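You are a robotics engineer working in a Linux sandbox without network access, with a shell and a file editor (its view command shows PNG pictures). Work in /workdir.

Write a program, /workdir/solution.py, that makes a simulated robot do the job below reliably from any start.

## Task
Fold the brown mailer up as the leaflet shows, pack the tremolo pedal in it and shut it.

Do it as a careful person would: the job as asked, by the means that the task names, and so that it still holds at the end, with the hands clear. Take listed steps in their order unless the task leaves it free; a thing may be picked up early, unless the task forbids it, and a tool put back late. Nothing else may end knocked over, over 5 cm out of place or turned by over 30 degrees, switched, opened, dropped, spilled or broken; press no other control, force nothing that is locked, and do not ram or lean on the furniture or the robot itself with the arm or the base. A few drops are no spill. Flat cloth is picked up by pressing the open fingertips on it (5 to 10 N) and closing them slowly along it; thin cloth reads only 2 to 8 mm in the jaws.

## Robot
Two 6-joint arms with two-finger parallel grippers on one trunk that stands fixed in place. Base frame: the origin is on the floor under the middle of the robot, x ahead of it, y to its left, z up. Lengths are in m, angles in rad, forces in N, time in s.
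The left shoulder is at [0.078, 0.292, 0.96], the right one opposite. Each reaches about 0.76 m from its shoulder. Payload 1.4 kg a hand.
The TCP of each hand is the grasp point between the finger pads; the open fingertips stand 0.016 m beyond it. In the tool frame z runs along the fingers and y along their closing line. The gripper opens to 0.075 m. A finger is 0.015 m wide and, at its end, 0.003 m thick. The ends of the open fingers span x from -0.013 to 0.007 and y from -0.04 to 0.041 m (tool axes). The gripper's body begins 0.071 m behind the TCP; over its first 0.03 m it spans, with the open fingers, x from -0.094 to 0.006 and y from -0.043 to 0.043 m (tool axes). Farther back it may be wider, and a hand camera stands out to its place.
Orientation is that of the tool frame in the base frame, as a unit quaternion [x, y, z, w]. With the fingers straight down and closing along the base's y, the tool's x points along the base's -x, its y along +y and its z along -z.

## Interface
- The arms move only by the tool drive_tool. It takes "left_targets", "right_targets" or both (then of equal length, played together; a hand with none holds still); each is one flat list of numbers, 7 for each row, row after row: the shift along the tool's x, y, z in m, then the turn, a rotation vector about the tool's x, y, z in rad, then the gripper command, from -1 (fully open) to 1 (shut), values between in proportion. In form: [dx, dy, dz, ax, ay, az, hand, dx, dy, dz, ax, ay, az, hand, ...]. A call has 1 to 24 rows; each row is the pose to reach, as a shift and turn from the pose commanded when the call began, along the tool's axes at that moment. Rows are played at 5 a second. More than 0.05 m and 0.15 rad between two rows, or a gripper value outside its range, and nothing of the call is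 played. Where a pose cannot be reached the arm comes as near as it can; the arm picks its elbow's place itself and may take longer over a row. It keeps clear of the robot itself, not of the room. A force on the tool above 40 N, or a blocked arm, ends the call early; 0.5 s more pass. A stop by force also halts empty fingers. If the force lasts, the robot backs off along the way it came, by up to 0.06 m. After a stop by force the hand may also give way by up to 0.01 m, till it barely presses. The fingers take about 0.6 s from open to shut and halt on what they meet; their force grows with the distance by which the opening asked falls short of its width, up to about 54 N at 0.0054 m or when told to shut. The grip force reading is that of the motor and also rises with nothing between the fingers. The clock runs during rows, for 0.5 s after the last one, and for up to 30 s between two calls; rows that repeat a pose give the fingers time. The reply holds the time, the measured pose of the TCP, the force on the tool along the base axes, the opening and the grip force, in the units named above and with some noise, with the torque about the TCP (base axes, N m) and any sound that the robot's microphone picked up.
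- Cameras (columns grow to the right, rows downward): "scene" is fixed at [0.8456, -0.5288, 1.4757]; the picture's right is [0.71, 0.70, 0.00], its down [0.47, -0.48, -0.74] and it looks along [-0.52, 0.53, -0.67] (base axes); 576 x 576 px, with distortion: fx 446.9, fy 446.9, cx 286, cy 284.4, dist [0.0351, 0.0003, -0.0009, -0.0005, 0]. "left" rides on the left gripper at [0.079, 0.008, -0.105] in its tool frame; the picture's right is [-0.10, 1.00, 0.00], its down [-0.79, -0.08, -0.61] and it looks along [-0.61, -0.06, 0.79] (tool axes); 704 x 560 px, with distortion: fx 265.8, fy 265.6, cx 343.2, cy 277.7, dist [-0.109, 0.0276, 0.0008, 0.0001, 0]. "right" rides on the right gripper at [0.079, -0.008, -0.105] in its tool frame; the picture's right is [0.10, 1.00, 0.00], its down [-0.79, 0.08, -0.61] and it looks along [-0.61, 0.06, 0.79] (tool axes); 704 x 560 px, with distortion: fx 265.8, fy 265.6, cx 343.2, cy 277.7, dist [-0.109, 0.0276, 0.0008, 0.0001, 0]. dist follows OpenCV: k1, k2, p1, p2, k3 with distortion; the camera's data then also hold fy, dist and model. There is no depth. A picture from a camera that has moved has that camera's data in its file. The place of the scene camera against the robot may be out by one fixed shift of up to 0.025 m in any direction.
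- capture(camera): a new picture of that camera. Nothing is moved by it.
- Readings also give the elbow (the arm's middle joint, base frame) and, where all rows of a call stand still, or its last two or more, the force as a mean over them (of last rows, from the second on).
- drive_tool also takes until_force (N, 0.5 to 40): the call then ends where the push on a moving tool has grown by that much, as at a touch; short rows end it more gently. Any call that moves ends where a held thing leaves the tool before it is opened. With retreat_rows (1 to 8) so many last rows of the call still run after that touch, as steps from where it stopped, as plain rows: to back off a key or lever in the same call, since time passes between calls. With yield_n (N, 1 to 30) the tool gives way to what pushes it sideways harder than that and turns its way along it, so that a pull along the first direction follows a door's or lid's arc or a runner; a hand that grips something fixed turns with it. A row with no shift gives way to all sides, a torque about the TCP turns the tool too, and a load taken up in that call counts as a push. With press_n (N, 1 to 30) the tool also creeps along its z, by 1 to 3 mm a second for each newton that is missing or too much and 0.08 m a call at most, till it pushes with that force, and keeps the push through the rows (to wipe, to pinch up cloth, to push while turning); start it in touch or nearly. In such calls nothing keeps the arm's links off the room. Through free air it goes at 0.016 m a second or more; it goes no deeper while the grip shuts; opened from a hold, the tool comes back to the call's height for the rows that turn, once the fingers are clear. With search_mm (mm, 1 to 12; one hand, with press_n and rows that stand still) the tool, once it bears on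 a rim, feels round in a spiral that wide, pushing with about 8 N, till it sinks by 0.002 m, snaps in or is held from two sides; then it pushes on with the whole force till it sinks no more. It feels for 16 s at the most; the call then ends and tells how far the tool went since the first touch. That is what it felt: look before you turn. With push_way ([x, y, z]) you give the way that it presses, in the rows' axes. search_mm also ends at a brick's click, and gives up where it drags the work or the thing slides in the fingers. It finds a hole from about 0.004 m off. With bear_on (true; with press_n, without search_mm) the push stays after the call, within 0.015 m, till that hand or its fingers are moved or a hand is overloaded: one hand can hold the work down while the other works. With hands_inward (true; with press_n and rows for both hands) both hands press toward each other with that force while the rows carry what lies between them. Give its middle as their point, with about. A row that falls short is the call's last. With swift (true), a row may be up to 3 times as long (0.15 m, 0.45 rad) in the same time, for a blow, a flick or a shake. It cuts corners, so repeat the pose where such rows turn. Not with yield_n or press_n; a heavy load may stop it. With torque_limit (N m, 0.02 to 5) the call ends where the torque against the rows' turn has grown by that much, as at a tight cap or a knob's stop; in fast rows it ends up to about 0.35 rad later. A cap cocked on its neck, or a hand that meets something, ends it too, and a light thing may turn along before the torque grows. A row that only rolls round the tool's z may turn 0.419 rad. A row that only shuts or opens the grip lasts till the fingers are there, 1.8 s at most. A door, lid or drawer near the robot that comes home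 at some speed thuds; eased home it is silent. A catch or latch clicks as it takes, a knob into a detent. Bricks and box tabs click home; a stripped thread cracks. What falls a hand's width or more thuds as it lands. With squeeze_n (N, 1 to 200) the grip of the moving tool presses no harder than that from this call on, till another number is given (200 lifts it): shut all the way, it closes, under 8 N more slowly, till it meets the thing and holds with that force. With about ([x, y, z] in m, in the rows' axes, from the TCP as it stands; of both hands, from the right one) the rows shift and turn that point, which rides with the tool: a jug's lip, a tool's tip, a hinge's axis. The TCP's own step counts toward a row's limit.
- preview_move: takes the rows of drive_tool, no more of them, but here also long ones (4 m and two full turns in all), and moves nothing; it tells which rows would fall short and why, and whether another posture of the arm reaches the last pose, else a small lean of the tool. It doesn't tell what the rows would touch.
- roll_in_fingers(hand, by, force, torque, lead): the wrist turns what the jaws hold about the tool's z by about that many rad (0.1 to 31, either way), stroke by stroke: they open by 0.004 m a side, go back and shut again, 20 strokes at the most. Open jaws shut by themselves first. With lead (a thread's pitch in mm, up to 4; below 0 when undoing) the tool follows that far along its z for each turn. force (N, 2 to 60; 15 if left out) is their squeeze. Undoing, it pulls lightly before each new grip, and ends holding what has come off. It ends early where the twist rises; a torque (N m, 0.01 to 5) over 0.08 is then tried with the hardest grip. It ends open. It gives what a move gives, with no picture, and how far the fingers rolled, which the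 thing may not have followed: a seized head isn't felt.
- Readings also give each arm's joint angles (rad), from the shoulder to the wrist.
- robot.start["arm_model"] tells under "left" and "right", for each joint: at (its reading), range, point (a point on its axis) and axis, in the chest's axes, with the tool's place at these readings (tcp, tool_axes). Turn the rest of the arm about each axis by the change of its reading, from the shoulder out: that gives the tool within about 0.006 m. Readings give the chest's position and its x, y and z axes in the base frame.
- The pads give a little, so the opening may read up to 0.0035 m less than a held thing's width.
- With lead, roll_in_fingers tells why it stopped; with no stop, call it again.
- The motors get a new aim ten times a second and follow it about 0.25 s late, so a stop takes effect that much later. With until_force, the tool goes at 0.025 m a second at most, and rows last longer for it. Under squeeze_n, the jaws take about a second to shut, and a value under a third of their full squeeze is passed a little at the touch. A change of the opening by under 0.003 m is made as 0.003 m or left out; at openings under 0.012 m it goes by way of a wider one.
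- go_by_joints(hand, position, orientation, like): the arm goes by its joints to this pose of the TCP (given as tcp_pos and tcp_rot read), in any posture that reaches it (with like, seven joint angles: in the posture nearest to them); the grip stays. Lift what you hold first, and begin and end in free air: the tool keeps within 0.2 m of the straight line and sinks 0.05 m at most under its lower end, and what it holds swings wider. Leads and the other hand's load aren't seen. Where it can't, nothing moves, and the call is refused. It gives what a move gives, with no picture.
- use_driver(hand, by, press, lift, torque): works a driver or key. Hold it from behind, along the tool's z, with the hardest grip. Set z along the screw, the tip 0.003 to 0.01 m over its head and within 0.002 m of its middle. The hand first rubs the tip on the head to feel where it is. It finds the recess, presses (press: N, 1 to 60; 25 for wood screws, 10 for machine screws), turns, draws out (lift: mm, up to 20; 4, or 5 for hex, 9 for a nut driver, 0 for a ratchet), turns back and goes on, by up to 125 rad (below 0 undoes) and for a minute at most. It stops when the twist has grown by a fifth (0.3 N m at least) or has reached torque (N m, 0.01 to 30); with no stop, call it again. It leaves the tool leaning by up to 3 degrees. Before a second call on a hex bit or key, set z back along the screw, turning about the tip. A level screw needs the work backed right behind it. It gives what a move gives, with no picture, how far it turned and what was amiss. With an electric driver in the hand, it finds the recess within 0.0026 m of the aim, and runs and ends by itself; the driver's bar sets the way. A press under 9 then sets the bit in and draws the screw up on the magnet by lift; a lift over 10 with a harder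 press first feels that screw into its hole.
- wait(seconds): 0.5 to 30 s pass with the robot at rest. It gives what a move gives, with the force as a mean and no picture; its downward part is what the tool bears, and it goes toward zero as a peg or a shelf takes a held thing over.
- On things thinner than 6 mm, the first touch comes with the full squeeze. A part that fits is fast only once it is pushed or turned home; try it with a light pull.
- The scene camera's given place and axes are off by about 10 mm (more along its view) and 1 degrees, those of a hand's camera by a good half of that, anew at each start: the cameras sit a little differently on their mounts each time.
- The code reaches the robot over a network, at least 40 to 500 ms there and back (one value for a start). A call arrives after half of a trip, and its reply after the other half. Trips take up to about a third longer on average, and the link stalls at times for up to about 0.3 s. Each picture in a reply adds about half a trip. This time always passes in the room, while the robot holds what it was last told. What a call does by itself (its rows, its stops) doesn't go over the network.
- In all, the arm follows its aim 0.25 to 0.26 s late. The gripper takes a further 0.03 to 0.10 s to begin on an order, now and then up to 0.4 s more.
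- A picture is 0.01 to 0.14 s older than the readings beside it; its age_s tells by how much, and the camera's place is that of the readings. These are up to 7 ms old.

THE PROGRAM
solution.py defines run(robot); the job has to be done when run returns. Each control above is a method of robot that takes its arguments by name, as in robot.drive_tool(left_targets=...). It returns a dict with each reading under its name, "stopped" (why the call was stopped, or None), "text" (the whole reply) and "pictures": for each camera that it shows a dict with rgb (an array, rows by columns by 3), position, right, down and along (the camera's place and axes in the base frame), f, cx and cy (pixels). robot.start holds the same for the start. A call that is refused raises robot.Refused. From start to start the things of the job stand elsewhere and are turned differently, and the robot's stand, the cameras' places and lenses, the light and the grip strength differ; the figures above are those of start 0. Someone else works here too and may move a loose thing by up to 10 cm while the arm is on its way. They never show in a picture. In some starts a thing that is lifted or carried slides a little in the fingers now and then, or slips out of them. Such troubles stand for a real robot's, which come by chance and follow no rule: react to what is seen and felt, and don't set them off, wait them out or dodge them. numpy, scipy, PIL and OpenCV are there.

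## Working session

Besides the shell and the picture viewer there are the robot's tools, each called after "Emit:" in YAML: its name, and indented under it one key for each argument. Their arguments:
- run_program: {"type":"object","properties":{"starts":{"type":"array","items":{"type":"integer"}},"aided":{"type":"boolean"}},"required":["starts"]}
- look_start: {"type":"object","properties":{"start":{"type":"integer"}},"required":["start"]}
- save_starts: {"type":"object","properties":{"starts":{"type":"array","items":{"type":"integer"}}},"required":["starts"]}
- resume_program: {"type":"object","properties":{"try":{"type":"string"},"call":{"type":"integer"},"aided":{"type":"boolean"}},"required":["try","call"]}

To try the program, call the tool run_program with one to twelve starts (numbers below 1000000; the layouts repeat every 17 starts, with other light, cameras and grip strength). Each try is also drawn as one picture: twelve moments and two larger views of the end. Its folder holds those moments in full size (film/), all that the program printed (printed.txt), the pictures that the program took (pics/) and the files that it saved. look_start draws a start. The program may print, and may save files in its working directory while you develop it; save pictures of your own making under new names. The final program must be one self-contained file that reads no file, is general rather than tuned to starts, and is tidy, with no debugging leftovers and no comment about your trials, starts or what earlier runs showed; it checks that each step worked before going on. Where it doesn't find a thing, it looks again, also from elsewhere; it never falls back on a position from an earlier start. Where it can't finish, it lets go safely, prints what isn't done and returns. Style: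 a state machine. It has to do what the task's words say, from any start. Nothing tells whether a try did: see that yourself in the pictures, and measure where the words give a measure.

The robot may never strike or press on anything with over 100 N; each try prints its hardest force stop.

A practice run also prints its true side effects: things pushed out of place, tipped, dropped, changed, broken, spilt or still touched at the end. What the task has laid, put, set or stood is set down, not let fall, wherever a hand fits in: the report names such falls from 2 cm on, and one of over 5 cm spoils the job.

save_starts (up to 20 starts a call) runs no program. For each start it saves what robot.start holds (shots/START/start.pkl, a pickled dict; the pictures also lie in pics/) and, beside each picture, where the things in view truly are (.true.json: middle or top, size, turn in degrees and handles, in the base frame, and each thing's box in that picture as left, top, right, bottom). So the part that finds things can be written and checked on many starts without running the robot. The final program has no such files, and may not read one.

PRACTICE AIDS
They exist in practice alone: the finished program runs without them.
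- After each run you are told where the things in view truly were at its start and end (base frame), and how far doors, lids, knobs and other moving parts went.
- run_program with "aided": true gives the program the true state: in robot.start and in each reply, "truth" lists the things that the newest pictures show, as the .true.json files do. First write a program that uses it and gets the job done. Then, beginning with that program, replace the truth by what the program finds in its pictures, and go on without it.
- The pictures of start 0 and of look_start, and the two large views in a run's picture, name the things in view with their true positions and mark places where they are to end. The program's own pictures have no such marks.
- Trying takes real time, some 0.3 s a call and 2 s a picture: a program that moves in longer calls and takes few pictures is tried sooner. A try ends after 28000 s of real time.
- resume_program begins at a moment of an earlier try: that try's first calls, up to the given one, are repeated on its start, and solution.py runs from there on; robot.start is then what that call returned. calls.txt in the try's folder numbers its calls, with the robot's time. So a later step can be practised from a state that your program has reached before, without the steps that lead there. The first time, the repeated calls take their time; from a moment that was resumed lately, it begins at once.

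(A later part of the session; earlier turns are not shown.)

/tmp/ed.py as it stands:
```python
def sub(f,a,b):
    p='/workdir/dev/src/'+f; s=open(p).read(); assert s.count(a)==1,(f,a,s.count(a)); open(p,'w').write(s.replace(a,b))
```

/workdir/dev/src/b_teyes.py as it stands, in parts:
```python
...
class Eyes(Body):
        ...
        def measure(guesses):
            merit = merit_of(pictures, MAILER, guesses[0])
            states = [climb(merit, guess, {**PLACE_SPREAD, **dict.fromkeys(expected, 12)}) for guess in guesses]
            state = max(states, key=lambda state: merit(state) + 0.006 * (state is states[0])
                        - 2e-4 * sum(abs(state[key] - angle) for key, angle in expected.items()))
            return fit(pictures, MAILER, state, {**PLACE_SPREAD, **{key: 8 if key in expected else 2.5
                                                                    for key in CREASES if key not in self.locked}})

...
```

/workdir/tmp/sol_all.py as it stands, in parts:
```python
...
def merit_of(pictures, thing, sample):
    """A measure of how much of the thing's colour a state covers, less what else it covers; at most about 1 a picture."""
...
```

```bash
cd /workdir; cat dev/src/b_teyes.py dev/src/c_handling.py
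```

```text
# ---------------------------------------------------------------- keeping track of the mailer and the pedal

TABLE = flat_pose(0, 0, 0)
FLAT_PLACE = flat_pose(390, 55, 9)     # where both hands reach all parts of the flat blank
VIEWS = [((0, -170, 130), tilt(15)), ((-10, -135, 95), tilt(52)), ((-50, -135, 100), tilt(30, -32, 20)),
         ((-50, -130, 100), tilt(5, -25, 70)), ((-30, -135, 95), tilt(38, -10, 100, -15)),
         ((-20, -140, 110), tilt(42, 0, 145, -40)), ((50, -135, 115), tilt(12, -5, 130)),
         ((20, -135, 120), tilt(10, 0, 80)), ((30, -140, 110), tilt(35, 8, 25))]
LOOKOUTS = [((0, -175, 115), tilt(12)), ((-30, -170, 120), tilt(38, 0, 90)), ((0, -200, 200), tilt(15, -10))]
PEDAL_VIEWS = [(500, -140, 190), (430, -230, 170), (520, -230, 190), (450, -60, 240)]
PLACE_SPREAD = {"x": 8, "y": 8, "turn": 3}


def gap(A, B):
    """How far two frames on the table are apart, in mm and in degrees."""
    T = inverse(A) @ B
    return np.hypot(*T[:2, 3]), abs(heading(T))


def near(A, B, distance, turn):
    return np.all(np.array(gap(A, B)) < (distance, turn))


def best_of(sightings):
    return max(sightings, key=lambda sighting: sighting.hits * sighting.share)


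class Eyes(Body):
    """Calibrates arms and cameras on the flat blank, and keeps track of the mailer and the pedal."""

    def __init__(self, robot):
        super().__init__(robot)
        self.scene_place = camera_place(robot.start["pictures"]["scene"])
        self.given = [arm.mount for arm in self.arms.values()] + [self.scene_place]
        self.mailer = {**pose_state(FLAT_PLACE), **dict.fromkeys(CREASES, 0.0)}
        self.locked = set()     # creases that can't move any more
        self.expected = {}      # the angles of those that have been worked on since the last look, if all went well
        self.calibrated = False
        self.pedal = {"x": 540, "y": -100, "turn": 0}

    def picture(self, arm=None, play=(1.0, 0.25)):
        """A picture by that hand's camera, or else by the scene camera."""
        name = arm.name if arm else "scene"
        data = self.call("capture", camera=name)["pictures"][name]
        return Picture(data, arm.true_tool(arm.q) @ arm.mount if arm else self.scene_place, play,
                       [part for each in self.arms.values() for part in each.parts()])

    def take_view(self, p, R):
        """Take the working hand to this pose, and the other to its mirror image."""
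        flip = np.diag([1, -1, 1])
        self.move([Way(p, R, 0)], [Way(flip @ p, flip @ R @ flip, 0)], step=35, turn=7.5, settle=2)

    def register(self, picture, state):
        """Find the flat blank in one picture, and the camera's place against it."""
        def refine(guess):
            guess = climb(merit_of([picture], MAILER, guess), guess, {"x": 16, "y": 16, "turn": 6})
            return fit([picture], MAILER, guess, {})

        sighting = refine(state)
        if not sighting.good(120, 0.8):
            sighting = best_of([sighting, *map(refine, sweep([picture], MAILER, state, 195, range(0, 360, 15))[:4])])
        return sighting if sighting.good(100, 0.75) else None

    def calibrate(self, views):
        """Look at the flat blank from several poses, and work out how arms and cameras differ from their readings."""
        self.box, self.side = FLAT_PLACE, RIGHT
        seen = []
        for p, R in views:
            self.take_view(p, R)
            for arm in [*self.arms.values(), None][:3 if all(view[0] for view in seen) else 2]:
                sighting = self.register(self.picture(arm, (15, 3)), self.mailer)
                if sighting:
                    self.mailer = sighting.state
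                    noise = sighting.covariance + np.diag(np.repeat([0.6, 0.003], 3) ** 2)
                    seen.append((arm, arm and arm.q, inverse(state_pose(sighting.state)) @ sighting.places[0],
                                 np.linalg.inv(np.linalg.cholesky(noise))))
        if min(sum(view[0] is arm for view in seen) for arm in self.arms.values()) < 0.6 * len(views):
            raise Hitch("the flat mailer was not seen well enough")
        self.adjust(seen)

    def adjust(self, seen):
        """Fit the corrections of arms and cameras, and the blank's place, to these views of it."""
        arm_scales = np.r_[[0.04] * 6, 0, 0.001, 0.003, 0.005, 0.005, 0.002, 3, 3, 3, 6, 6, 12, 0.01, 0.01, 0.01]
        scales = np.r_[arm_scales, arm_scales, 15, 15, 20, 0.02, 0.02, 0.02, 200, 200, 50]
        start, loads = self.mailer, [arm and arm.weight_torques(q) for arm, q, _, _ in seen]

        def misfits(x):
            x = x * scales
            for arm, mount, own in zip(self.arms.values(), self.given, x[:42].reshape(2, -1)):
                arm.offset, arm.sag, arm.stand, arm.mount = own[:6], own[6:12], pose(own[12:15]), nudged(mount, own[15:])
            self.scene_place = nudged(self.given[2], x[42:48])
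            self.mailer = {**start, **{key: start[key] + change for key, change in zip(PLACE_SPREAD, x[48:])}}
            result = []
            for (arm, q, place, weight), load in zip(seen, loads):
                camera = arm.true_tool(q, load) @ arm.mount if arm else self.scene_place
                T = inverse(state_pose(self.mailer) @ place) @ camera
                result.append(weight @ np.r_[T[:3, 3], rotation_vector(T[:3, :3])])
            return np.array(result)

        def softened(x):
            misfit = misfits(x)
            return np.r_[(misfit / (1 + np.sum(misfit ** 2, 1, keepdims=True) / 20) ** 0.25).ravel(), x]

        misfit = np.linalg.norm(misfits(least_squares(softened, np.zeros(len(scales)), max_nfev=6).x), axis=1)
        for arm in self.arms.values():
            arm.stay()
        self.box = state_pose(self.mailer)
        if np.mean(misfit > 7) > 0.12:
            raise Hitch("the views of the mailer don't agree")
        self.calibrated = True

    def look(self, cameras=2):
        """Measure the mailer's place and creases."""
        before, expected = self.mailer, self.expected
        guesses = [{**before, **{key: before[key] + part * (angle - before[key]) for key, angle in expected.items()}}
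                   for part in ((1, 0.5, 0) if expected else (1,))]

        def measure(guesses):
            merit = merit_of(pictures, MAILER, guesses[0])
            states = [climb(merit, guess, {**PLACE_SPREAD, **dict.fromkeys(expected, 12)}) for guess in guesses]
            state = max(states, key=lambda state: merit(state) + 0.006 * (state is states[0])
                        - 2e-4 * sum(abs(state[key] - angle) for key, angle in expected.items()))
            return fit(pictures, MAILER, state, {**PLACE_SPREAD, **{key: 8 if key in expected else 2.5
                                                                    for key in CREASES if key not in self.locked}})

        eyes = [*(arm for arm in self.arms.values() if not arm.row.force.any()), None]
        pictures = [self.picture(arm) for arm in eyes[:cameras]]
        sighting = measure(guesses)
        if not sighting.good(100, 0.8):
            pictures += [self.picture(arm) for arm in eyes[cameras:]]
            sighting = measure(guesses + [state for guess in guesses
                                          for state in sweep(pictures, MAILER, guess, 135, range(-90, 91, 15))[:2]])
        if not sighting.good(80, 0.6):
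            raise Hitch("the mailer was not found")
        self.mailer, self.box, self.expected = sighting.state, state_pose(sighting.state), {}

    def station(self):
        """The mailer's frame, or the place that is meant for it if it lies far from there."""
        frame = state_pose(self.mailer)
        return frame if near(frame, FLAT_PLACE, 80, 20) else FLAT_PLACE

    def look_around(self):
        """Look for the mailer with both hands, from one place after another."""
        for p, R in LOOKOUTS:
            self.box = self.station()
            self.take_view(p, R)
            with suppress(Hitch):
                return self.look()
        raise Hitch("the mailer was not found")

    def spot_pedal(self):
        """A picture by the right hand's camera if it shows the pedal on the table, whose place is then noted."""
        pictures = [self.picture(self.arms[RIGHT], (2.0, 0.4))]
        merit = merit_of(pictures, PEDAL, self.pedal)
        sightings = [fit(pictures, PEDAL, climb(merit, guess, {"x": 8, "y": 8, "turn": 10}), PLACE_SPREAD)
                     for guess in (self.pedal, *sweep(pictures, PEDAL, self.pedal, 240, range(0, 180, 20))[:4])]
        states = [sighting.state for sighting in sightings
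                  if sighting.good(40, 0.5) and merit_of(pictures, PEDAL, sighting.state)(sighting.state) > 0.2]
        if states:
            found, turn = max(states, key=merit), self.pedal["turn"]
            self.pedal = {**found, "turn": turn + (found["turn"] - turn + 90) % 180 - 90}
            return pictures[0]

    def find_pedal(self):
        """Look for the pedal from one place after another; gives the picture that shows it."""
        self.box, self.side = TABLE, RIGHT
        for p in PEDAL_VIEWS:
            self.move([Way(p, tilt(5, -15), 0)], settle=1)
            picture = self.spot_pedal()
            if picture:
                return picture
        raise Hitch("the pedal was not found")

    def pedal_in_box(self):
        """Look into the box with the right hand's camera."""
        self.box, self.side = state_pose(self.mailer), RIGHT
        self.move([Way([-15, -75, 135], tilt(20, 0, 90))], settle=1)
        picture = self.picture(self.work)
        top = [(u, v, 35) for u in range(-36, 37, 4) for v in range(-70, 71, 4)]
        seen = np.mean(picture.sample(PEDAL, picture.project(apply(self.box, top))) > 0.9)
        self.move([Way([-20, -170, 120], tilt(32, 0, 90))], settle=1)
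        return seen > 0.14
# ---------------------------------------------------------------- moving the pedal and the flat blank

GRIP = np.array([0, 0, 19])     # of the fingertips, in the pedal's frame
PACKING_LEANS = (32, 40, 22, 12)


def slant(R):
    """The way up and back along the fingers, for each mm of height."""
    return np.r_[-R[:2, 2] / max(-R[2, 2], 0.95), 1]


def in_the_way(pedal):
    """Whether the pedal lies where the mailer is folded."""
    corners = apply(state_pose(pedal), [(x, y, 0) for x in (-22, 22) for y in (-47, 47)])
    return corners[:, 0].min() < 555 or corners[:, 1].max() > -90


class Handling(Eyes):
    """Takes and sets down the pedal, and slides the flat blank."""

    def __init__(self, robot):
        super().__init__(robot)
        self.taken_from = None      # the pedal's frame and the hand's lean in it, while it is held

    def rest(self):
        """Take the hands to the sides of the mailer."""
        self.box = self.station()
        self.move([Way([0, -175, 115], tilt(12))], [Way([0, 175, 115], tilt(-12))], settle=1)
        if self.adrift:
            self.reset_commands()

    def choose_grasp(self):
        """The pedal's frame, either way round, with the hand's lean along it and across it that suits the arm best."""
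        def merit(grasp):
            frame, along, across = grasp
            R = tilt(along, across, 90)
            room = min(self.arms[RIGHT].room_at(frame @ pose(GRIP + height * slant(R), R)) for height in (0, 70))
            return min(room, 12) - 0.4 * abs(across) - 0.05 * abs(along - 32) - 3 * (along not in PACKING_LEANS)

        return max(((state_pose(self.pedal) @ pose(R=rz(flip)), along, across) for flip in (0, 180)
                    for along in (*PACKING_LEANS, 48, 0) for across in (0, -10, 10, -18, 18)), key=merit)

    def take_pedal(self):
        """Pick the pedal up by its long sides; tells whether it is held in a way that suits the box."""
        self.side = RIGHT
        for _ in range(4):
            self.box, along, across = self.choose_grasp()
            R, seen = tilt(along, across, 90), state_pose(self.pedal)
            self.move([Way(GRIP + 70 * slant(R), R, 72)], settle=1)
            if not self.spot_pedal():
                raise Hitch("the pedal is no longer where it was seen")
            if near(seen, state_pose(self.pedal), 12, 12):
                break
        else:
            raise Hitch("the pedal does not lie still")
        self.box = state_pose(self.pedal) @ inverse(seen) @ self.box
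        self.move([Way(GRIP + 45 * slant(R), R)])
        self.move([Way(GRIP)], step=6, until_force=15)
        self.move([Way(width=0), Way(), Way()])
        self.taken_from = self.box, along
        self.carry([Way(GRIP + [0, 0, 18], force=[0, 0, 1.5])], step=10)
        return along in PACKING_LEANS and not across

    def carry(self, ways, **options):
        self.move(ways, **options)
        if not 38 < self.work.opening < 49:
            self.taken_from = None
            raise Hitch("the pedal is not in the hand")

    def put_pedal(self, frame, along):
        self.box, R = frame, tilt(along, 0, 90)
        self.carry([Way(GRIP + [0, 0, 18], R)], step=18)
        self.carry([Way(GRIP, force=[0, 0, -1])], step=6, settle=1)
        self.taken_from, self.pedal = None, pose_state(frame)
        self.move([Way(width=68, force=[0, 0, 0]), Way(), Way(), Way(GRIP + 70 * slant(R))], step=15)

    def park_pedal(self, picture):
        """Set the held pedal on bare table beside the work, with its length toward the right shoulder."""
        footprint = [(x, y, 0) for x in range(-45, 46, 10) for y in range(-60, 61, 10)]

        def cost(frame):
            pixels = picture.project(apply(frame, footprint))
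            taken = (picture.sample(MAILER, pixels) > -0.5) & (picture.sample(PEDAL, pixels) < 0)
            return 600 * taken.mean() + np.hypot(frame[0, 3] - 620, frame[1, 3] + 175)

        frame = min((flat_pose(x, y, -78) for x in (610, 620, 630) for y in range(-205, -124, 10)), key=cost)
        self.put_pedal(frame, max(self.taken_from[1], 32))

    def slide_blank(self):
        """Press on the flat blank with both hands, and slide it toward the place where it is folded."""
        start = self.box
        shift, turn = (FLAT_PLACE - start)[:2, 3], heading(inverse(start) @ FLAT_PLACE)
        part = 1 if abs(turn) < 45 else 0.5
        count = int(part * (np.linalg.norm(shift) + 3 * abs(turn)) / 25) + 2
        path = [flat_pose(*(start[:2, 3] + t * shift), heading(start) + t * turn) for t in np.linspace(0, part, count)]

        def options(side):
            """Tracks of points to press on, with the hand's lean and the room that the arm has."""
            for u, v in ((25, 115), (30, 162), (25, 50), (75, 100), (150, 50)):
                track = np.array([apply(inverse(TABLE) @ frame, [u, side * v, CARD]) for frame in path])
                x, y, _ = track.T
                space = min(x.min() - 220, 520 - x.max(), 800 - (x + y).max()) / 3
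                for R in (tilt(-side * 8, 0, -side * 70), tilt(-side * 22, -12, -side * 90)):
                    yield track, R, min(space, *(self.arms[side].room_at(TABLE @ pose(p, R))
                                                 for p in (track[0] + [0, 0, 70], track[count // 2], track[-1])))

        def merit(pair):
            (right, _, right_room), (left, _, left_room) = pair
            return (min(right_room, 20) + min(left_room, 20) + min((left - right)[:, 1].min() - 180, 0) / 3
                    + np.linalg.norm(left[0] - right[0]) / 100)

        tracks, leans, _ = zip(*max(product(options(RIGHT), options(LEFT)), key=merit))
        self.box, self.side, self.mailer = TABLE, RIGHT, {**self.mailer, **pose_state(path[-1])}
        arms, press = (self.work, self.hold), np.array([0, 0, -11])
        self.move(*[[Way(track[0] + [0, 0, 45], R, 0)] for track, R in zip(tracks, leans)])
        self.move(*[[Way(track[0] + [0, 0, 6]), Way(track[0], force=0.6 * press)] for track in tracks], step=15, settle=1)
        tracks = [track - [0, 0, arm.lag()[2]] for track, arm in zip(tracks, arms)]
        drags = [2 * (track[1] - track[0]) / max(np.linalg.norm(track[1] - track[0]), 4) for track in tracks]
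        for k in (*range(1, count), -1, -1):
            self.move(*[[Way(track[k], force=press + drag)] for track, drag in zip(tracks, drags)], step=12, settle=1)
            drags = [np.clip(drag + 0.2 * arm.lag(), [-6, -6, 0], [6, 6, 0]) for drag, arm in zip(drags, arms)]
        self.move(*[[Way(force=0.7 * press), Way(force=[0, 0, 0]), Way(track[-1] + [0, 0, 70])] for track in tracks], step=15)
```

```bash
cd /workdir; cat dev/src/d_folding.py
```

```text
# ---------------------------------------------------------------- folding

FOLD_PLACE = {RIGHT: flat_pose(400, 78, 8), LEFT: flat_pose(420, 20, 0)}    # where each side is best reached


def on_wall(end, angle, v, radius=45.0, off=3.0):
    """A point beside the outer face of the front (end -1) or the back (end 1) wall."""
    a = np.radians(angle)
    return np.array([end * (WALL_U + radius * np.cos(a) + off * np.sin(a)), v,
                     CARD / 2 + radius * np.sin(a) - off * np.cos(a)])


def square_to_wall(end, angle, push, along=0.0):
    """A force that folds that wall, with a part toward its crease."""
    a = np.radians(angle)
    return [-end * (push * np.sin(a) + along * np.cos(a)), 0, push * np.cos(a) - along * np.sin(a)]


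def under_lid(angle, push=2.8, v=-56, radius=84, along=0):
    """The fingertips behind the lid, folding the back wall by it; the hand leans so that it clears wing and table."""
    out, back, turn = (np.interp(angle, (12, 24, 36, 48, 60, 90, 136), leans) for leans in
                       ((62, 70, 68, 60, 54, 54, 54), (-5, 0, 4, 8, 12, 12, -12), (-18, -14, -10, -6, 0, 0, 0)))
    return Way(on_wall(1, angle, v, radius, 5), tilt(out, back, 0, turn), 0, square_to_wall(1, angle, push, along))


def beside_lid(angle):
    return Way(on_wall(1, angle, -135, 84, 5), tilt(50, -8, turn=-38), 0)


def straddle(lid, lean, tuck, push, along, depth=28.0):
    """One fingertip on the lid, at that depth from the tuck's crease; the other holds the tuck at its angle."""
    a, off = np.radians([lid, lid - lean])
    out, normal = np.array([-np.sin(a), 0, np.cos(a)]), np.array([np.cos(a), 0, np.sin(a)])
    width = 44 if tuck is None else depth * (np.sin(off) + np.cos(off) * np.tan(np.radians(180 - tuck) - off)) + 3
    return Way([WALL_U, -22, HEIGHT + CARD / 2] + (LID_END - WALL_END - depth) * out + 2 * normal,
               ry(-lean) @ tilt(30 - lean / 5, 0, 90), width, -push * normal - along * out, finger=-1)


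def require(condition, complaint):
    if not condition:
        raise Hitch(complaint)


class Folding(Handling):
    """The strokes that fold the card. One hand works, the other holds the mailer down."""

    def __init__(self, robot):
        super().__init__(robot)
        self.packed = False

    def press(self, u, v, R, force):
        self.move(hold=[Way([u, v, 0] + min(80, self.where(self.hold)[2]) * slant(R), R, 0), Way([u, v, CARD + 3]),
                        Way(force=[0, 0, -force])], step=15)

    def let_go(self, height=80):
        T = self.to_box(self.hold.row.goal)
        self.move(hold=[Way(force=[0, 0, 0]), Way(T[:3, 3] + height * slant(T[:3, :3]))])

    def hold_front(self, force=15):
        """Pinch the front wall, which sets it upright; by it, slide the box to its place and press it down."""
        if not self.hold.row.force.any():
            lean, z, width = (45, 42, 26) if self.packed else (41, 35, 44)
            R, p = tilt(-lean, 0, -90), np.array([-WALL_U, 34, z])
            self.move(hold=[Way(p + (110 - z) * slant(R), R, width)])
            self.move(hold=[Way(p)], step=12)
            self.move(hold=[Way(width=0), Way(), Way(), Way(force=[0, 0, -force])])
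            require(1 < self.hold.opening < 6, "the front wall is not between the fingers")
            self.mailer["front"] = 90
            self.look()
        place = FOLD_PLACE[LEFT if self.locked else RIGHT]
        if not near(self.box, place, 22, 7):
            self.drag_box(place)
            self.look()
        if abs(self.hold.row.force[2] + force) > 1:
            self.move(hold=[Way(force=[0, 0, -force])])

    def release_front(self):
        if self.hold.row.force.any():
            self.move(hold=[Way(force=[0, 0, 0]), Way(width=22), Way()])
            self.let_go(60)

    def drag_box(self, target):
        """Slide the box by its pinched front wall, with the other hand beside it."""
        held, beside = (self.to_box(arm.row.goal) for arm in (self.hold, self.work))
        self.move(hold=[Way(force=[0, 0, -2])])
        self.box = target
        self.mailer.update(pose_state(target))
        self.move([Way(beside[:3, 3])], [Way(held[:3, 3], held[:3, :3])], step=10, turn=3, settle=1)

    def get_under(self, place, direction=0):
        """Feel for a flat flap's edge, lift it by friction, and roll the fingertip's other corner under it."""
        frame, edge = rz(direction), np.r_[place, 0.0]

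        def corner(inward, z, R=None, force=None):
            return Way(edge + frame @ [0, inward, z], R if R is None else frame @ R, 40,
                       force and frame @ force, finger=-1, x=-6)

        self.move([corner(-11, 30, tilt(8, 2, turn=8)), corner(-11, 7)])
        self.move([corner(-11, -5)], step=4, settle=1)
        table = self.where(self.work, -1, -6)[2] + 0.6
        z = table + 8
        self.move([corner(0, table, force=[0, 2, -6]), corner(0, table, force=[0, 5.5, -6]),
                   *[corner(0, table, force=[0, 5.5, -3])] * 3], step=4)
        edge += frame[:, 1] * np.clip((self.where(self.work, -1, -6) - edge) @ frame[:, 1] - 2, 0, 7)
        self.move([*[corner(0, table, force=[0, 5, -4])] * 2, corner(0, table, force=[0, 5, 0]), corner(0.5, z, force=[0, 5, 1]),
                   corner(1, z, tilt(10, -26, turn=8)), corner(1, z, tilt(28, -26), [0, 4.5, 1]),
                   corner(1, z, tilt(48, -25, turn=-3), [0, 3.5, 1])], step=4, turn=6)
        return table

    def lift_wing(self):
        """Bend a wing up a little, which lets the fingers in under the lid."""
        def under(angle, force):
            a = np.radians(angle)
            return Way([142, -WING_V - 30 * np.cos(a), 2 + 30 * np.sin(a)], force=force, finger=-1)

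        self.press(163, 25, tilt(-17, -27, 5), 19)
        table = self.get_under([137.5, -116.6], -32)
        self.move([Way([141, -104, table + 8], tilt(52, -22, turn=-15), force=[0, 2, 0], finger=-1),
                   under(35, [0, 2, 2]), under(58, [0, 2, 1]), Way(), Way(), under(25, [0, 0, 0]),
                   Way([138, -135, 14], finger=-1), Way([120, -160, 60])], step=6)
        self.let_go()

    def start_back(self):
        """Get under the lid by way of the wing, and start the back crease. The holder stays."""
        self.press(34, 42, tilt(-19, -18, -90), 18)
        self.move([Way([122, -140, 25], tilt(54, -8, turn=-42), 0)])
        self.move([Way([126, -128, 7]), Way([134, -100, 6]), Way([133, -84, 6], tilt(56, -8, turn=-30), force=[0, 0, 1.5]),
                   under_lid(12, 2.5, -78), under_lid(24, v=-70), under_lid(36, v=-64), under_lid(48, v=-62),
                   under_lid(60, v=-62), under_lid(74, v=-62)], step=8)
        self.move([under_lid(48, 0.5, -62), under_lid(24, 0, -68), beside_lid(22), Way([90, -165, 70]),
                   Way([10, -190, 130], tilt(12))])

    def raise_back(self):
        """Fold lid and back wall over together, far enough that they spring back to upright. The holder stays."""
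        back = self.mailer["back"]
        low = max(back - 14, 12)
        self.move([Way([90, -165, 70], tilt(50, -8, turn=-38), 0), beside_lid(low), under_lid(low, 0, -68)], step=15)
        self.let_go(12)
        self.press(-10, 42, tilt(-52, 0, 184, 39), 17)
        self.move([*[under_lid(angle, 2.8 * (angle > back), -68) for angle in np.arange(back, 66, 12)], under_lid(75, v=-62),
                   under_lid(90), under_lid(105), under_lid(120, 3.4, radius=72), under_lid(136, 3.8, radius=68, along=2.5)],
                  step=10)
        self.move(hold=[Way([-14, 46, 7], force=[0, 0, 1]), Way([-36, 84, 8]), Way([-36, 84, 3], force=[0, 0, -12])],
                  step=15)
        self.move([under_lid(144, 8, radius=68, along=3), under_lid(153, 12, radius=68, along=4)], step=8)
        self.call("wait", seconds=8)
        self.move([under_lid(135, 2, radius=70), under_lid(115, 1), under_lid(90, 0), under_lid(74, 0),
                   Way([85, -150, 100], tilt(45, 0, turn=-20)), Way([10, -190, 130], tilt(12))])

    def lift_front(self):
        """Tip the blank back by its lid, pinch the front wall as it rises, and fold it up against the table."""
        back, tipped = self.mailer["back"], np.array([-4, 0, 0.7 * self.mailer["front"]])

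        def on_lid(angle):
            return Way(on_wall(1, angle, 15, 180, -4))

        def pinch(angle, shift=0, width=None, force=None, radius=42):
            return Way(on_wall(-1, angle, -42, radius, 0) + shift, ry(max(angle - 90, -39)) @ tilt(40, 0, 90), width, force)

        self.move(work=[Way([-60, -150, 110], tilt(30, 0, 90)), pinch(50, tipped, 36, radius=85)],
                  hold=[Way([-10, 110, 180], tilt(-20, -15, -90), 0), on_lid(back + 12)])
        self.move(hold=[on_lid(min(back - 21, 55))], step=8, settle=1)
        self.move([pinch(45, tipped), pinch(45, tipped, 12), Way()], step=8)
        self.move(hold=[on_lid(back + 12), Way([-10, 130, 180])], step=12)
        self.move([pinch(45, tipped, 0), Way(), Way(), pinch(48, [-4, 0, 0], force=[0, 0, -7])], step=8)
        require(1 < self.work.opening < 9, "the front wall was missed")
        self.move([pinch(angle) for angle in (60, 75, 90, 103)], step=8)
        self.move([pinch(85), pinch(62, force=[0, 0, -1])], step=8)
        self.box = FOLD_PLACE[RIGHT] @ pose([-12, 0, 0])
        self.mailer.update(pose_state(FOLD_PLACE[RIGHT]))
        self.move([pinch(60), pinch(58, force=[0, 0, 0]), pinch(58, width=36), pinch(58, radius=85),
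                   Way([-70, -120, 100])], step=8, turn=3)

    def raise_front(self):
        """Fold the front wall over, far enough that it springs back to upright."""
        def under(angle, push=4.8, R=None, along=0):
            return Way(on_wall(-1, angle, -37, 49, 4), R, None, square_to_wall(-1, angle, push, along))

        self.move(hold=[Way([0, 70, 100], tilt(-19, -18, -90))])
        self.press(32, 42, tilt(-19, -18, -90), 18)
        front = min(self.mailer["front"], 48)
        edge = on_wall(-1, front, -42, HEIGHT + 9, 6)
        self.move([Way([edge[0] - 8, -75, 90], tilt(50, 0, 130, -56), 0)])
        self.move([Way(edge + [-8, -3, 25]), Way(edge - [0, 0, 5]), under(max(front - 18, 9), 0), under(30, 0)],
                  [Way(R=tilt(-19, -4, -90))], step=10)
        self.move([under(45, 0, tilt(54, 0, 140, -58)), under(60, 3), under(75, R=tilt(60, 0, 145, -54)), under(90),
                   under(105, R=tilt(60, 0, 155, -44)), under(120), under(128, along=2)], step=7)
        self.move(hold=[Way(force=[0, 0, -12])])
        self.move([under(144, 6, tilt(60, 0, 160, -38), along=3), under(150, 8, along=4)], step=4)
        self.call("wait", seconds=8)
        self.move([under(135, 2), under(115, 1), under(90, 0), under(72, 0), Way([-85, -60, 80])])
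        self.move(hold=[Way(R=tilt(-15, -17, -90))])
        self.let_go()

    def flatten_wing(self):
        """Push the wing that served to lift the lid back out of the hand's way."""
        self.move([Way([-5, -150, 110], tilt(55, 0, 0, -14), 0)])
        self.move([Way([-5, -106, 110]), Way([40, -108, 110]), Way([66, -100, 110]), Way(), Way(),
                   Way([30, -112, 110]), Way([0, -160, 100])], step=12)

    def fold_ear(self, end):
        def round_crease(angle, R=None, radius=30, z=18):
            a = np.radians(angle)
            return Way([end * (WALL_U + 1 - radius * np.sin(a)), -EAR_V - radius * np.cos(a), z], R)

        behind = end * (WALL_U + 28 + 36 / np.tan(np.radians(self.mailer["back" if end > 0 else "front"])))
        if end > 0:
            first, last = tilt(55, -6, 0, -8), tilt(58, -8, 0, -18)
            self.move([Way([0, -160, 70], first, 0), Way([behind - 8, -140, 30])])
        else:
            first, last = tilt(38, -22, 90), tilt(38, -4, 90)
            self.move([Way([0, -150, 80], first, 0), Way([behind, -140, 60])])
        self.move([Way([behind, -108, 20]), round_crease(-25), round_crease(5), round_crease(30), round_crease(50, first, 32),
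                   round_crease(75, last, 33), round_crease(100, radius=33)], step=8, settle=1)
        self.move([round_crease(70), round_crease(40, None, 50, 30), Way([0, -150, 60])])

    def set_ears(self):
        """Spread both ears nearly flat against their walls, so that they spring back to a right angle."""
        self.move([Way([0, -140, 40], tilt(38, 0, 90), 44)])
        self.move([Way([0, -118, 14]), Way([0, -90, 14]), Way([0, -75, 14], width=50), Way([0, -64, 13], width=60),
                   Way([0, -59, 12], width=68), Way([0, -57, 12], width=75)], step=8, settle=12)
        self.move([Way([0, -62, 14], width=50), Way([0, -85, 14], width=40), Way([0, -120, 20]), Way([0, -170, 90])], step=10)

    def raise_side(self):
        """Pinch the inner wall and break all three creases of the side by it."""
        def on_inner(outer, inner, back=-28, **rest):
            a, b = np.radians([outer, inner])
            reach = OUTER_V + HEIGHT * np.cos(a) + 38 * np.cos(b)
            return Way([-12, -reach, CARD / 2 + HEIGHT * np.sin(a) + 38 * np.sin(b)], tilt(min(60, 90 - inner), back), **rest)

        table = self.get_under([-12, -SIDE_END])
        self.move([Way([-12, 16 - SIDE_END, table + 9], force=[0, 1, 0], finger=-1, x=-6)], step=4)
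        self.move([on_inner(3, 25, -25, force=[0, 0, 0], finger=-1), Way(width=0, finger=-1), Way(), Way(), Way()], step=8)
        require(1 < self.work.opening < 6, "the side was missed")
        self.move([on_inner(2, 30, -25, force=[0, 7, 0]), on_inner(2, 45), on_inner(2, 65), on_inner(2, 78)], step=8)
        self.move([on_inner(0, inner, force=[0, -4, -4.5]) for inner in (82, 100, 112)], step=8)
        self.move([on_inner(outer, inner, force=[0, 0, 0]) for outer, inner in ((15, 108), (35, 105), (60, 105))], step=8)
        self.move([on_inner(33, 90), Way(width=30), Way([-12, -140, 115]), Way([-12, -185, 110], tilt(20, -28))])

    def square_back(self):
        """Push the lid forward, so that the back wall stands upright for the side to lock."""
        behind = WALL_U + 20 + 152 / np.tan(np.radians(self.mailer["back"] - 5))
        self.move([Way([20, -180, 150], tilt(55, 0, 0, -14), 0), Way([behind, -135, 155]), Way([behind, -52, 152])])
        self.move([Way([90, -52, 160]), Way([42, -52, 165]), Way(), Way()], step=10)
        self.move([Way([75, -54, 168]), Way([75, -135, 170]), Way([0, -215, 110], tilt(45, -20))], step=15)

    def roll_side(self):
        """Roll the side over the ears."""
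        def inner(v, z, lean, width):
            return Way([-3, v, z], tilt(lean, -32), width, finger=1)

        self.move([Way([-3, -185, 40], tilt(55, -32), 0), Way([-3, -150, 14]), Way([-3, -125, 15]), Way([-3, -100, 28]),
                   Way([-3, -85, 32], force=[0, 2, 0]), Way(), Way([-3, -150, 35], force=[0, 0, 0])], step=12)
        self.move([inner(-150, 78, 62, 58), inner(-110, 78, 62, 58), inner(-88, 78, 62, 58), inner(-66, 74, 56, 52),
                   inner(-52, 67, 44, 49), inner(-44, 58, 33, 49), inner(-41, 45, 15, 46), inner(-44, 30, 3, 41),
                   inner(-51, 20, 0, 34)], step=9)
        self.move([inner(-60, 14, 0, 25), inner(-68, 14, 0, 17)], step=8)

    def seat_side(self):
        """With the fingers astride the rolled side, squeeze it together, then stroke it down lightly till its tab clicks."""
        astride = Way([-3, -80.3, 20])
        self.move([Way(width=17), astride, Way(width=0), Way(), Way()])
        for squeeze in (7, 12, 7, 16):
            self.move([Way(width=14, force=[0, 0, 0]), astride])
            self.move([Way(width=0), *[Way()] * 6], squeeze_n=squeeze)
            for z, push in ((15, 8), (11, 14), (8, 20)):
                done = self.clicked
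                self.move([Way([-3, -80.3, z], force=[0, 0, -push])], step=3, settle=1)
                if done or self.work.felt[2] > 26:
                    break
            self.move([Way(force=[0, 0, -2])])
            if self.clicked:
                break
        self.move([Way(width=26, force=[0, 0, 0]), Way([-20, -80, 75]), Way([-20, -170, 110], tilt(0, -32))], squeeze_n=200)

    def lower_pedal(self):
        """Carry the held pedal over the side wall and set it on the box's floor."""
        self.box, R = state_pose(self.mailer), tilt(self.taken_from[1], 0, 90)
        self.carry([Way([-5, -190, 40], R)], step=18)
        self.carry([Way([-5, -150, 103]), Way([-4, 0, 103])], step=18)
        self.carry([Way([-3, 0, 60]), Way([-3, 0, 20], force=[0, 0, -1])], step=8, settle=1)
        self.taken_from, self.pedal = None, pose_state(self.box)
        self.move([Way(width=51, force=[0, 0, 0]), Way(), Way(), Way(np.array([-3, 0, 20]) + 80 * slant(R))], step=10)

    def fold_wing(self):
        """Push a wing round from behind, so far that it springs back to a right angle. The lid gives a little."""
        def behind(angle, R=None, push=3.5, radius=40, give=0):
            a = np.radians(angle)
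            normal = np.array([np.cos(a), -np.sin(a), 0])
            return Way([WALL_U - give - radius * np.sin(a), -WING_V - radius * np.cos(a), 109] + 4 * normal,
                       R, None, -push * normal)

        self.move([Way([20, -175, 125], tilt(62, 0, 90, -5), 0), Way([68, -150, 115]), behind(-30, push=0, radius=38)])
        self.move([behind(0, push=0, radius=38), behind(30, radius=38, give=5), behind(60, give=4),
                   behind(90, tilt(64, 0, 100, -20)), behind(120), behind(135, tilt(66, 0, 115, -34), radius=38)], step=8)
        followed = self.work.follows()
        self.move([behind(160, radius=36), behind(190, push=4, radius=36), *[Way()] * 4, behind(140, push=0),
                   behind(105, push=0), behind(75, push=0), Way([-15, -135, 120], tilt(45, 0, 70, -15)),
                   Way([-22, -110, 118], tilt(10))], step=12)
        return followed

    def bend_tuck(self):
        """Pinch the tuck flap and start its crease."""
        def pinch(angle, width=None, radius=28, v=-40, back=0):
            a = np.radians(angle)
            return Way([WALL_U + back - radius * np.sin(a), v, LID_END - WALL_U + CARD / 2 + radius * np.cos(a)],
                       ry(-angle) @ tilt(42, 0, 90), width)

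        self.move([Way([30, -120, 225], tilt(42, 0, 90), 40), pinch(0, radius=70, v=-75), pinch(0)], step=15)
        self.move([pinch(0, 0), Way(), Way()])
        require(1 < self.work.opening < 6, "the tuck flap was missed")
        self.move([pinch(25), pinch(50, back=5), pinch(72, back=18)], step=8)
        require(self.work.opening > 1, "the tuck flap slipped out")
        self.move([pinch(45), pinch(45, 30), pinch(42, radius=72, v=-60)], step=10)

    def fold_tuck(self):
        """Fold the tuck flap down, and keep it so with the fingers astride the lid's edge."""
        corner = np.array([WALL_U, -22, LID_END - WALL_U + CARD / 2])

        def on_edge(angle, push):
            a = np.radians(angle)
            return Way(corner + [18 - 52 * np.sin(a), 0, 1 + 52 * np.cos(a)], ry(-70) @ tilt(36, 0, 90), 20,
                       [0, 0, -push], finger=1)

        def on_face(angle, lean, width):
            a = np.radians(angle)
            out, normal = np.array([-np.sin(a), 0, np.cos(a)]), np.array([np.cos(a), 0, np.sin(a)])
            return Way(corner + 38 * out + 3 * normal, ry(-lean) @ tilt(30, 0, 90), width, -5 * normal, finger=1)

        self.move([Way(corner + [-25, -15, 65], ry(-60) @ tilt(36, 0, 90), 20, finger=1), on_edge(25, 0), on_edge(40, 0)], step=15)
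        self.move([on_edge(55, 2), on_edge(70, 4), on_edge(85, 4.5), on_face(100, 55, 30), on_face(112, 30, 45),
                   on_face(120, 5, 46), straddle(0, 0, 126, 0, 5)], step=8)

    def brace_front(self):
        """Set the closed fingers against the outside of the front wall, so that the box cannot slide forward."""
        self.release_front()
        self.move(hold=[Way([-60, 45, 82], tilt(-52, 0, -50, 35), 0), Way([-62, 25, 70], tilt(-60, 0, -15, 68)),
                        Way([-62, 15, 48])])
        self.move(hold=[Way([-56, 14, 39]), Way([-49, 14, 38], force=[1.5, 0, 0])], step=8)

    def close_lid(self):
        """Swing the lid down with the tuck held in, and press it home."""
        self.brace_front()
        try:
            for ways in ([straddle(3, 0, 126, 1, 3), straddle(20, 12, 125, 3, 3), straddle(40, 22, 122, 3.5, 3)],
                         [straddle(56, 32, 117, 3.5, 2), straddle(66, 26, 110, 4, 1)],
                         [straddle(73, 0, None, 4, 0), straddle(82, -8, None, 4, 0), straddle(90, -8, None, 8, 0)]):
                self.move(ways, step=8)
                require(self.work.follows(), "the lid does not follow")
            self.move([straddle(90, -8, None, 14, 0)], step=8, settle=15)
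            self.move([Way(force=[0, 0, 0])])
        finally:
            T = self.to_box(self.work.row.goal)
            self.move([Way(width=60, force=[0, 0, 0]), Way(T[:3, 3] - 70 * T[:3, 2])], step=15)
            self.move(hold=[Way([-62, 20, 50], force=[0, 0, 0]), Way([-62, 110, 95], tilt(-45, 0, -10, 45))])

    def press_lid(self):
        """Press a nearly shut lid down at its front edge, and keep it so while its crease sets."""
        self.move([Way([-32, -120, 115], tilt(20, 0, 90), 0), Way([-32, 0, 115])])
        self.move([Way([-32, 0, HEIGHT + CARD], force=[0, 0, -2]), Way(force=[0, 0, -12])], step=8)
        self.call("wait", seconds=15)
        self.move([Way(force=[0, 0, 0]), Way([-32, -20, 115])], step=15)
```

```bash
cd /workdir; cat dev/harness.py dev/head.py dev/sum.sh; cat /tmp/l4.py; cat /tmp/l3.py; cat /tmp/ed.py
```

```text
"development harness: truth instead of perception, checkpoints, logs"
import sys,glob,pickle,os,types,json,time,traceback
sys.path.insert(0,'/workdir/dev')
import numpy as np
def load():
    m=types.ModuleType('sol'); sys.modules['sol']=m
    src='\n\n'.join(open(f).read() for f in sorted(glob.glob('/workdir/dev/src/*.py')))
    open('/workdir/tmp/sol_all.py','w').write(src)
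    exec(compile(src,'/workdir/tmp/sol_all.py','exec'),m.__dict__); return m
S=load()
LAST={}; _fit=S.fit; _ls=S.least_squares
def fit(*a): LAST['fit']=_fit(*a); return LAST['fit']
S.fit=fit
def ls(f,*a,**k): r=_ls(f,*a,**k); LAST['misfit']=np.linalg.norm(r.fun[:-len(r.x)].reshape(-1,6),axis=1); return r
S.least_squares=ls
KEY={'front wall':'front','back wall':'back','lid':'lid','tuck flap':'tuck'}; SH={'front':'F','back':'B','lid':'L','tuck':'T'}
for s,n in ((1,'left'),(-1,'right')):
    for a,k,c in (('front ear','front ear','fe'),('back ear','back ear','be'),('outer wall','outer','o'),('wall top','top','t'),('inner wall','inner','i'),('lid wing','wing','w')):
        KEY[n+' '+a]=(k,s); SH[k,s]=n[0]+c
class Dev(S.Job):
    gauge=np.eye(4); npic=0
    def setup(s,robot):
        s.log=open('log.txt','w'); s.texts=open('texts.txt','w'); s.trace=[]; s.verbose=True; s.looks=[]; s.pedals=[]; s.shots=[]; s.npic=0; s.wall=time.time()
    def absorb(s,r):
        if not r.get('truth'): return
        s.seen=set()
        for t in r['truth']:
            if t['name']=='brown mailer': s.rawbox=S.flat_pose(t['centre'][0]*1000,t['centre'][1]*1000,t['yaw']+90); s.tbox=s.gauge@s.rawbox; s.ttilt=(t['tilt'],t['centre'][2]*1000-741)
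            elif t['name']=='tremolo pedal': s.tpedal=t
            elif t['name'][13:] in KEY: s.tang[KEY[t['name'][13:]]]=t['now']; s.seen.add(KEY[t['name'][13:]])
    def call(s,name,**a):
        r=super().call(name,**a); s.ncall+=1; s.absorb(r); s.grasp={n:r.get(n+'_grasp_force',0) for n in ('left','right')}; s.time=r.get('time',s.time)
        odd=[l for l in r['text'].split('\n') if any(w in l for w in ('sound','heard','short','stopped','click'))]
        print(s.ncall,r['text'],file=s.texts)
        if odd: s.say('   !!',' | '.join(odd)[:260])
        return r
    def say(s,*a): print(*a,file=s.log); s.log.flush()
    def plan(s,arm,ways,step,turn):
        rows=super().plan(arm,ways,step,turn); s.last[arm.name]=(ways[-1],rows); return rows
    fine=0
    def move(s,work=(),hold=(),**k):
        if s.fine==1 and work and not hold and len(work)>1:
            for w in work: ok=s.move1([w],**k)
            return ok
        return s.move1(work,hold,**k)
    def move1(s,work=(),hold=(),**k):
        s.last={}; a0=dict(s.tang); ok=super().move(work,hold,**k)
        f=sys._getframe(2); o='%d %s:'%(s.ncall,f.f_code.co_name[:10])
        for arm in (s.work,s.hold):
            if arm.name in s.last:
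                if s.grasp[arm.name]>2 and arm.opening>1: o+=' g%.0f'%s.grasp[arm.name]
                w=s.last[arm.name][0]; o+=' %s%s F%s w%.0f'%(arm.name[0].upper(),np.round(s.where(arm,w.finger,w.x)).astype(int).tolist(),np.round(s.box_vector(arm.felt)).astype(int).tolist(),arm.opening)
        D=S.inverse(S.state_pose(s.mailer) if hasattr(s,'mailer') else s.box)@s.tbox; e=np.round([D[0,3],D[1,3],S.heading(D),*s.ttilt]).astype(int)
        if np.abs(e).max()>1: o+=' box%s'%e.tolist()
        o+=' '+' '.join('%s%d'%(SH[k],round(v)) for k,v in s.tang.items() if abs(v-s.shown.get(k,0))>(0.9 if s.fine else 2.5))
        s.shown.update({k:v for k,v in s.tang.items() if abs(v-s.shown.get(k,0))>(0.9 if s.fine else 2.5)})
        s.trace.append(dict(call=s.ncall,tag=f.f_code.co_name,rows={n:[(r.commanded,r.width,r.goal) for r in v[1]] for n,v in s.last.items()},now={a.name:(a.q,a.row.width,a.tip()) for a in s.arms.values()},box=s.tbox,a0=a0,a1=dict(s.tang)))
        if s.verbose: s.say(o.replace(', ',','))
        return ok
    def picture(s,arm=None,play=(1.0,0.25)):
        p=super().picture(arm,play); s.npic+=1; s.lastpic=p
        s.shots.append((s.npic,arm.name if arm else 'scene',p.place,play,[part for e in s.arms.values() for part in e.parts()])); return p
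    def look(s,**k):
        s.shots=[]; before=dict(s.mailer); expected=dict(s.expected); t=time.process_time(); ok=False
        try: super().look(**k); ok=True
        finally:
            s.looks.append(dict(tag=sys._getframe(1).f_code.co_name,shots=s.shots,before=before,expected=expected,locked=set(s.locked),truth={**S.pose_state(s.tbox),**s.tang},found=dict(s.mailer),ok=ok)); s.shots=[]
            if not ok: s.say('   look#%d FAILED %d %.2f'%(len(s.looks)-1,LAST['fit'].hits,LAST['fit'].share))
            if ok: s.say('   look#%d'%(len(s.looks)-1),'%d %.2f'%(LAST['fit'].hits,LAST['fit'].share),'err',err(s),' '.join('%s%d/%d'%(SH[k],round(s.mailer[k]),round(v)) for k,v in s.tang.items() if abs(v-s.mailer[k])>3 or k in (expected or {})),'%.1fs'%(time.process_time()-t))
    def adjust(s,seen):
        t=time.process_time()
        try: super().adjust(seen)
        finally:
            s.gauge=S.state_pose(s.mailer)@S.inverse(s.rawbox); s.tbox=s.gauge@s.rawbox
            s.say('   calib n%d misfit %.1f max %.1f gauge'%(len(seen),LAST['misfit'].mean(),LAST['misfit'].max()),np.round([*(s.tbox-s.rawbox)[:2,3],S.heading(s.gauge)],1).tolist(),'at',np.round([s.mailer[k] for k in('x','y','turn')]).tolist(),'%.0fs'%(time.process_time()-t))
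    def spot_pedal(s):
        s.shots=[]; before=dict(s.pedal); ok=super().spot_pedal(); t=getattr(s,'tpedal',None)
        s.pedals.append(dict(shots=s.shots,before=before,truth=t,gauge=s.gauge))
        if t:
            D=S.inverse(s.gauge@S.flat_pose(t['centre'][0]*1000,t['centre'][1]*1000,t['yaw']-90))@S.state_pose(s.pedal)
            s.say('   pedal',bool(ok),'true',t['centre'],t['yaw'],'tilt',t.get('tilt'),'err',np.round([D[0,3],D[1,3],(S.heading(D)+90)%180-90],1).tolist())
        return ok
    def pedal_in_box(s):
        r=super().pedal_in_box(); p=s.lastpic; top=[(u,v,35) for u in range(-36,37,4) for v in range(-70,71,4)]; t=getattr(s,'tpedal',None)
        s.say('   in box',r,'%.2f'%np.mean(p.sample(S.PEDAL,p.project(S.apply(s.box,top)))>0.3),'true',t and np.round(S.apply(S.inverse(s.rawbox),np.array(t['centre'])*1000)).tolist(),t and (round(t['yaw']+90-S.heading(s.rawbox)),t.get('tilt'))); return r
    def choose_grasp(s):
        g=super().choose_grasp(); s.say('   grasp',round(S.heading(g[0])),g[1:]); return g
    def snap(s,*cams):
        for c in cams: s.call('capture',camera=c)
    def checkpoint(s,name):
        s.call('wait',seconds=0.5)
        s.say('== %s call %d t=%.0f wall=%.0f'%(name,s.ncall,s.time,time.time()-s.wall),' '.join('%s%d'%(SH[k],round(v)) for k,v in s.tang.items() if abs(v)>2))
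        d={k:v for k,v in s.__dict__.items() if k not in('robot','log','trace','texts','looks','shots','pedals','lastpic')}
        pickle.dump(d,open('/workdir/tmp/ck/%s.pkl'%ckname(s.lastreply()),'wb'))
    def lastreply(s): return dict(time=s.time,left_tcp_pos=s.arms[1].reading[:3,3]/1000)
    def finish(s):
        pickle.dump((s.arms,s.trace),open('trace.pkl','wb')); pickle.dump(s.looks,open('looks.pkl','wb')); pickle.dump(s.pedals,open('pedals.pkl','wb'))
def ckname(r): return '%.1f_%d_%d'%(r['time'],round(r['left_tcp_pos'][0]*1e4),round(r['left_tcp_pos'][1]*1e4))
def nearest_ck(r):
    want=np.array([float(x) for x in ckname(r).split('_')]); best=None
    for f in sorted(glob.glob('/workdir/tmp/ck/*.pkl'),key=os.path.getmtime,reverse=True):
        d=np.abs(np.array([float(x) for x in os.path.basename(f)[:-4].split('_')])-want)@[20,1,1]
        if best is None or d<best[0]-1e-6: best=(d,f)
    if best[0]>6: print('checkpoint far',best,want)
    return best[1]
class Aided(Dev):
    def locate(s,*a,**k): s.box=s.tbox.copy(); s.angles={**dict(back=79,front=60),**{k:v for k,v in s.tang.items() if not(isinstance(s.robot,object) and type(s.robot).__name__=='Fake')}}
def make(robot,cls=Aided,cal='004_start15'):
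    if robot.start['time']>0:
        j=cls.__new__(cls); j.__dict__.update(pickle.load(open(nearest_ck(robot.start),'rb'))); j.robot=robot
    else:
        j=cls(robot); j.ncall=0; j.tang={}; j.shown={}; j.time=0; j.absorb(robot.start)
        if cal:
            C=pickle.load(open('/workdir/tmp/cal.pkl','rb'))
            for a in j.arms.values():
                x=C[cal,a.name][0]; a.offset=x[:6]; a.sag=x[15:21]; a.stand=S.pose([x[12]*1000,x[13]*1000,0],S.rotation([0,0,x[14]])); a.stay()
            j.locate()
    j.setup(robot); return j
def play(robot,steps,**k):
    j=make(robot,**k)
    try:
        for st in steps:
            name,*args=st if isinstance(st,tuple) else (st,)
            if callable(name): name(j); continue
            getattr(j,name)(*args); j.checkpoint(name+str([a for a in args if np.isscalar(a)] or ''))
    finally: j.finish()
    return j
def err(j,state=None,T=None):
    D=S.inverse(j.tbox)@(S.state_pose(state or j.mailer) if T is None else T); return np.round([D[0,3],D[1,3],S.heading(D)],1).tolist()

def go(robot,state=None,until=None,tries=2,before=None,fine=()):
    j=make(robot,cls=Dev,cal=None); state=state or getattr(j,'next','survey'); hitches=S.Counter()
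    try:
        if before: before(j)
        while state and state!=until:
            j.side,method,following,again=S.STATES[state]; j.fine=2 if state in fine or fine=='all' else 0
            try:
                getattr(j,method)(); j.next=following; j.checkpoint(state); state=following
            except (S.Hitch,robot.Refused) as h:
                j.say('!!!! HITCH',state,str(h)[:200]); hitches[state]+=1
                ok=j.recover()
                j.next=again; j.checkpoint('recovered' if ok else 'NOT RECOVERED')
                if hitches[state]>=tries or not ok: j.say('GAVE UP'); break
                state=again
        if not state: j.say('DONE')
    except Exception: j.say(traceback.format_exc()); raise
    finally: j.finish()
    return j
import sys; sys.path.insert(0,'/workdir/dev')
from harness import *
Way=S.Way; tilt=S.tilt; on_wall=S.on_wall; square_to_wall=S.square_to_wall
def fine(j): j.fine=1
def mid(j): j.fine=2
def coarse(j): j.fine=0
def pic(j): j.snap('scene')
def ck(j): j.checkpoint('ck')
def left(j): j.side=1
def right(j): j.side=-1
def ang(j): j.say('      ',' '.join('%s%.1f'%(SH[k],j.tang[k]) for k in (('outer',j.side),('top',j.side),('inner',j.side),'front','back')))
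#!/bin/bash
# sum.sh RUN [pattern]: summary lines of all starts of a run
for d in /workdir/runs/$1_start*; do echo "#### $(basename $d)"; grep -E "${2:-HITCH|recover|GAVE|DONE|Error|!!}" $d/log.txt | cut -c1-${W:-200}; done
import sys; sys.path.insert(0,'/tmp')
from l3 import *
run='087_start55'; LL=pickle.load(open('/workdir/runs/%s/looks.pkl'%run,'rb')); L=LL[28]
pics=pics_of(run,L); sc=pics_of(run,LL[29])[-1]
for n in (2,3):
    j=J(pics+[sc],L); j.look(n); print(n,LAST['fit'].hits,LAST['fit'].share,j.mailer['lid'],j.mailer['tuck'])
T={**dict.fromkeys(S.CREASES,0),**L['truth']}; m=S.merit_of(pics+[sc],S.MAILER,T); print(m(T),m(L['found']))
import sys; sys.path.insert(0,'/workdir/dev'); sys.path.insert(0,'/tmp')
from harness import *
from util import load_pic
from PIL import Image
def pics_of(run,L,OFF=3):
    files=sorted(glob.glob('/workdir/runs/%s/pics/*.png'%run),key=lambda s:int(os.path.basename(s).split('_')[0]))
    out=[]
    for n,name,place,play,parts in L['shots']:
        assert name in files[n-1+OFF],(name,files[n-1+OFF]); out.append(S.Picture(load_pic(files[n-1+OFF]),place,play,parts))
    return out
class J(S.Eyes):
    def __init__(s,pics,L):
        s.pics=list(pics); s.mailer=dict(L['before']); s.box=S.state_pose(s.mailer); s.locked=L['locked']; s.expected=dict(L['expected'])
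        n=sum(x[1]!='scene' for x in L['shots'][:2])
        s.arms={k:types.SimpleNamespace(row=types.SimpleNamespace(force=np.array([k>=n]))) for k in (0,1)}
    def picture(s,*a): return s.pics.pop(0) if len(s.pics)>1 else s.pics[0]
def overlay(p,st):
    im=p.data['rgb'].copy()
    for q in p.project(S.MAILER.rim(st)[0]).astype(int):
        if 0<=q[1]<im.shape[0]-1 and 0<=q[0]<im.shape[1]-1: im[q[1]:q[1]+2,q[0]:q[0]+2]=(255,0,0)
    return im
if __name__=='__main__':
    run=sys.argv[1]; L=pickle.load(open('/workdir/runs/%s/looks.pkl'%run,'rb'))[int(sys.argv[2])]
    pics=pics_of(run,L); T={**dict.fromkeys(S.CREASES,0),**L['truth']}
    m=S.merit_of(pics,S.MAILER,T); print(m(T),m(L['found']),{k:(round(L['before'][k]),v) for k,v in L['expected'].items()})
    for st in (T,L['found']):
        f=S.fit(pics,S.MAILER,st,{**S.PLACE_SPREAD,'lid':8,'tuck':8}); print(f.hits,f.share,f.state['lid'],f.state['tuck'])
    Image.fromarray(np.hstack([overlay(p,L['found'])[:460] for p in pics[:2]])).save('/tmp/a.png')
def sub(f,a,b):
    p='/workdir/dev/src/'+f; s=open(p).read(); assert s.count(a)==1,(f,a,s.count(a)); open(p,'w').write(s.replace(a,b))
```

```bash
cd /workdir; ls /tmp/l*.py; cat > /tmp/e1.py <<'E'
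import sys; sys.path.insert(0,'/tmp')
from ed import sub
sub('b_teyes.py','''        def measure(guesses):
            merit = merit_of(pictures, MAILER, guesses[0])
''','''        def measure(guesses):
            def merit(state):
                unfolded = [(before[key] - state[key]) * np.sign(angle - before[key]) for key, angle in expected.items()]
                return cover(state) - (max(unfolded, default=0) > 15)

            cover = merit_of(pictures, MAILER, guesses[0])
''')
E
python3 /tmp/e1.py; python3 /tmp/l4.py; cat /tmp/l2.py | head -40
```

```text
/tmp/l1.py
/tmp/l2.py
/tmp/l3.py
/tmp/l4.py
2 359 0.9111675126903553 63.14685291127089 11.249310048568734
3 420 0.9251101321585903 62.948359457623546 11.81784623063334
1.8250914821988233 1.8525553152196903
import sys; sys.path.insert(0,'/tmp')
from l1 import *
from p1 import draw
from PIL import Image
import cv2
rows=[]
for a in sys.argv[1:]:
    run,i=a.split(':'); L=pickle.load(open('/workdir/runs/%s/looks.pkl'%run,'rb'))[int(i)]
    j,pics=redo(run,int(i),L); g=last[0]
    ims=[cv2.resize(draw(p,S.MAILER,g.state,pl),(560,448)) for p,pl in zip(pics,g.places)]
    rows.append(np.hstack((ims+[ims[0]*0]*2)[:max(2,int(os.environ.get('N',2)))]))
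Image.fromarray(np.vstack(rows)).save('/workdir/tmp/a.png')
```

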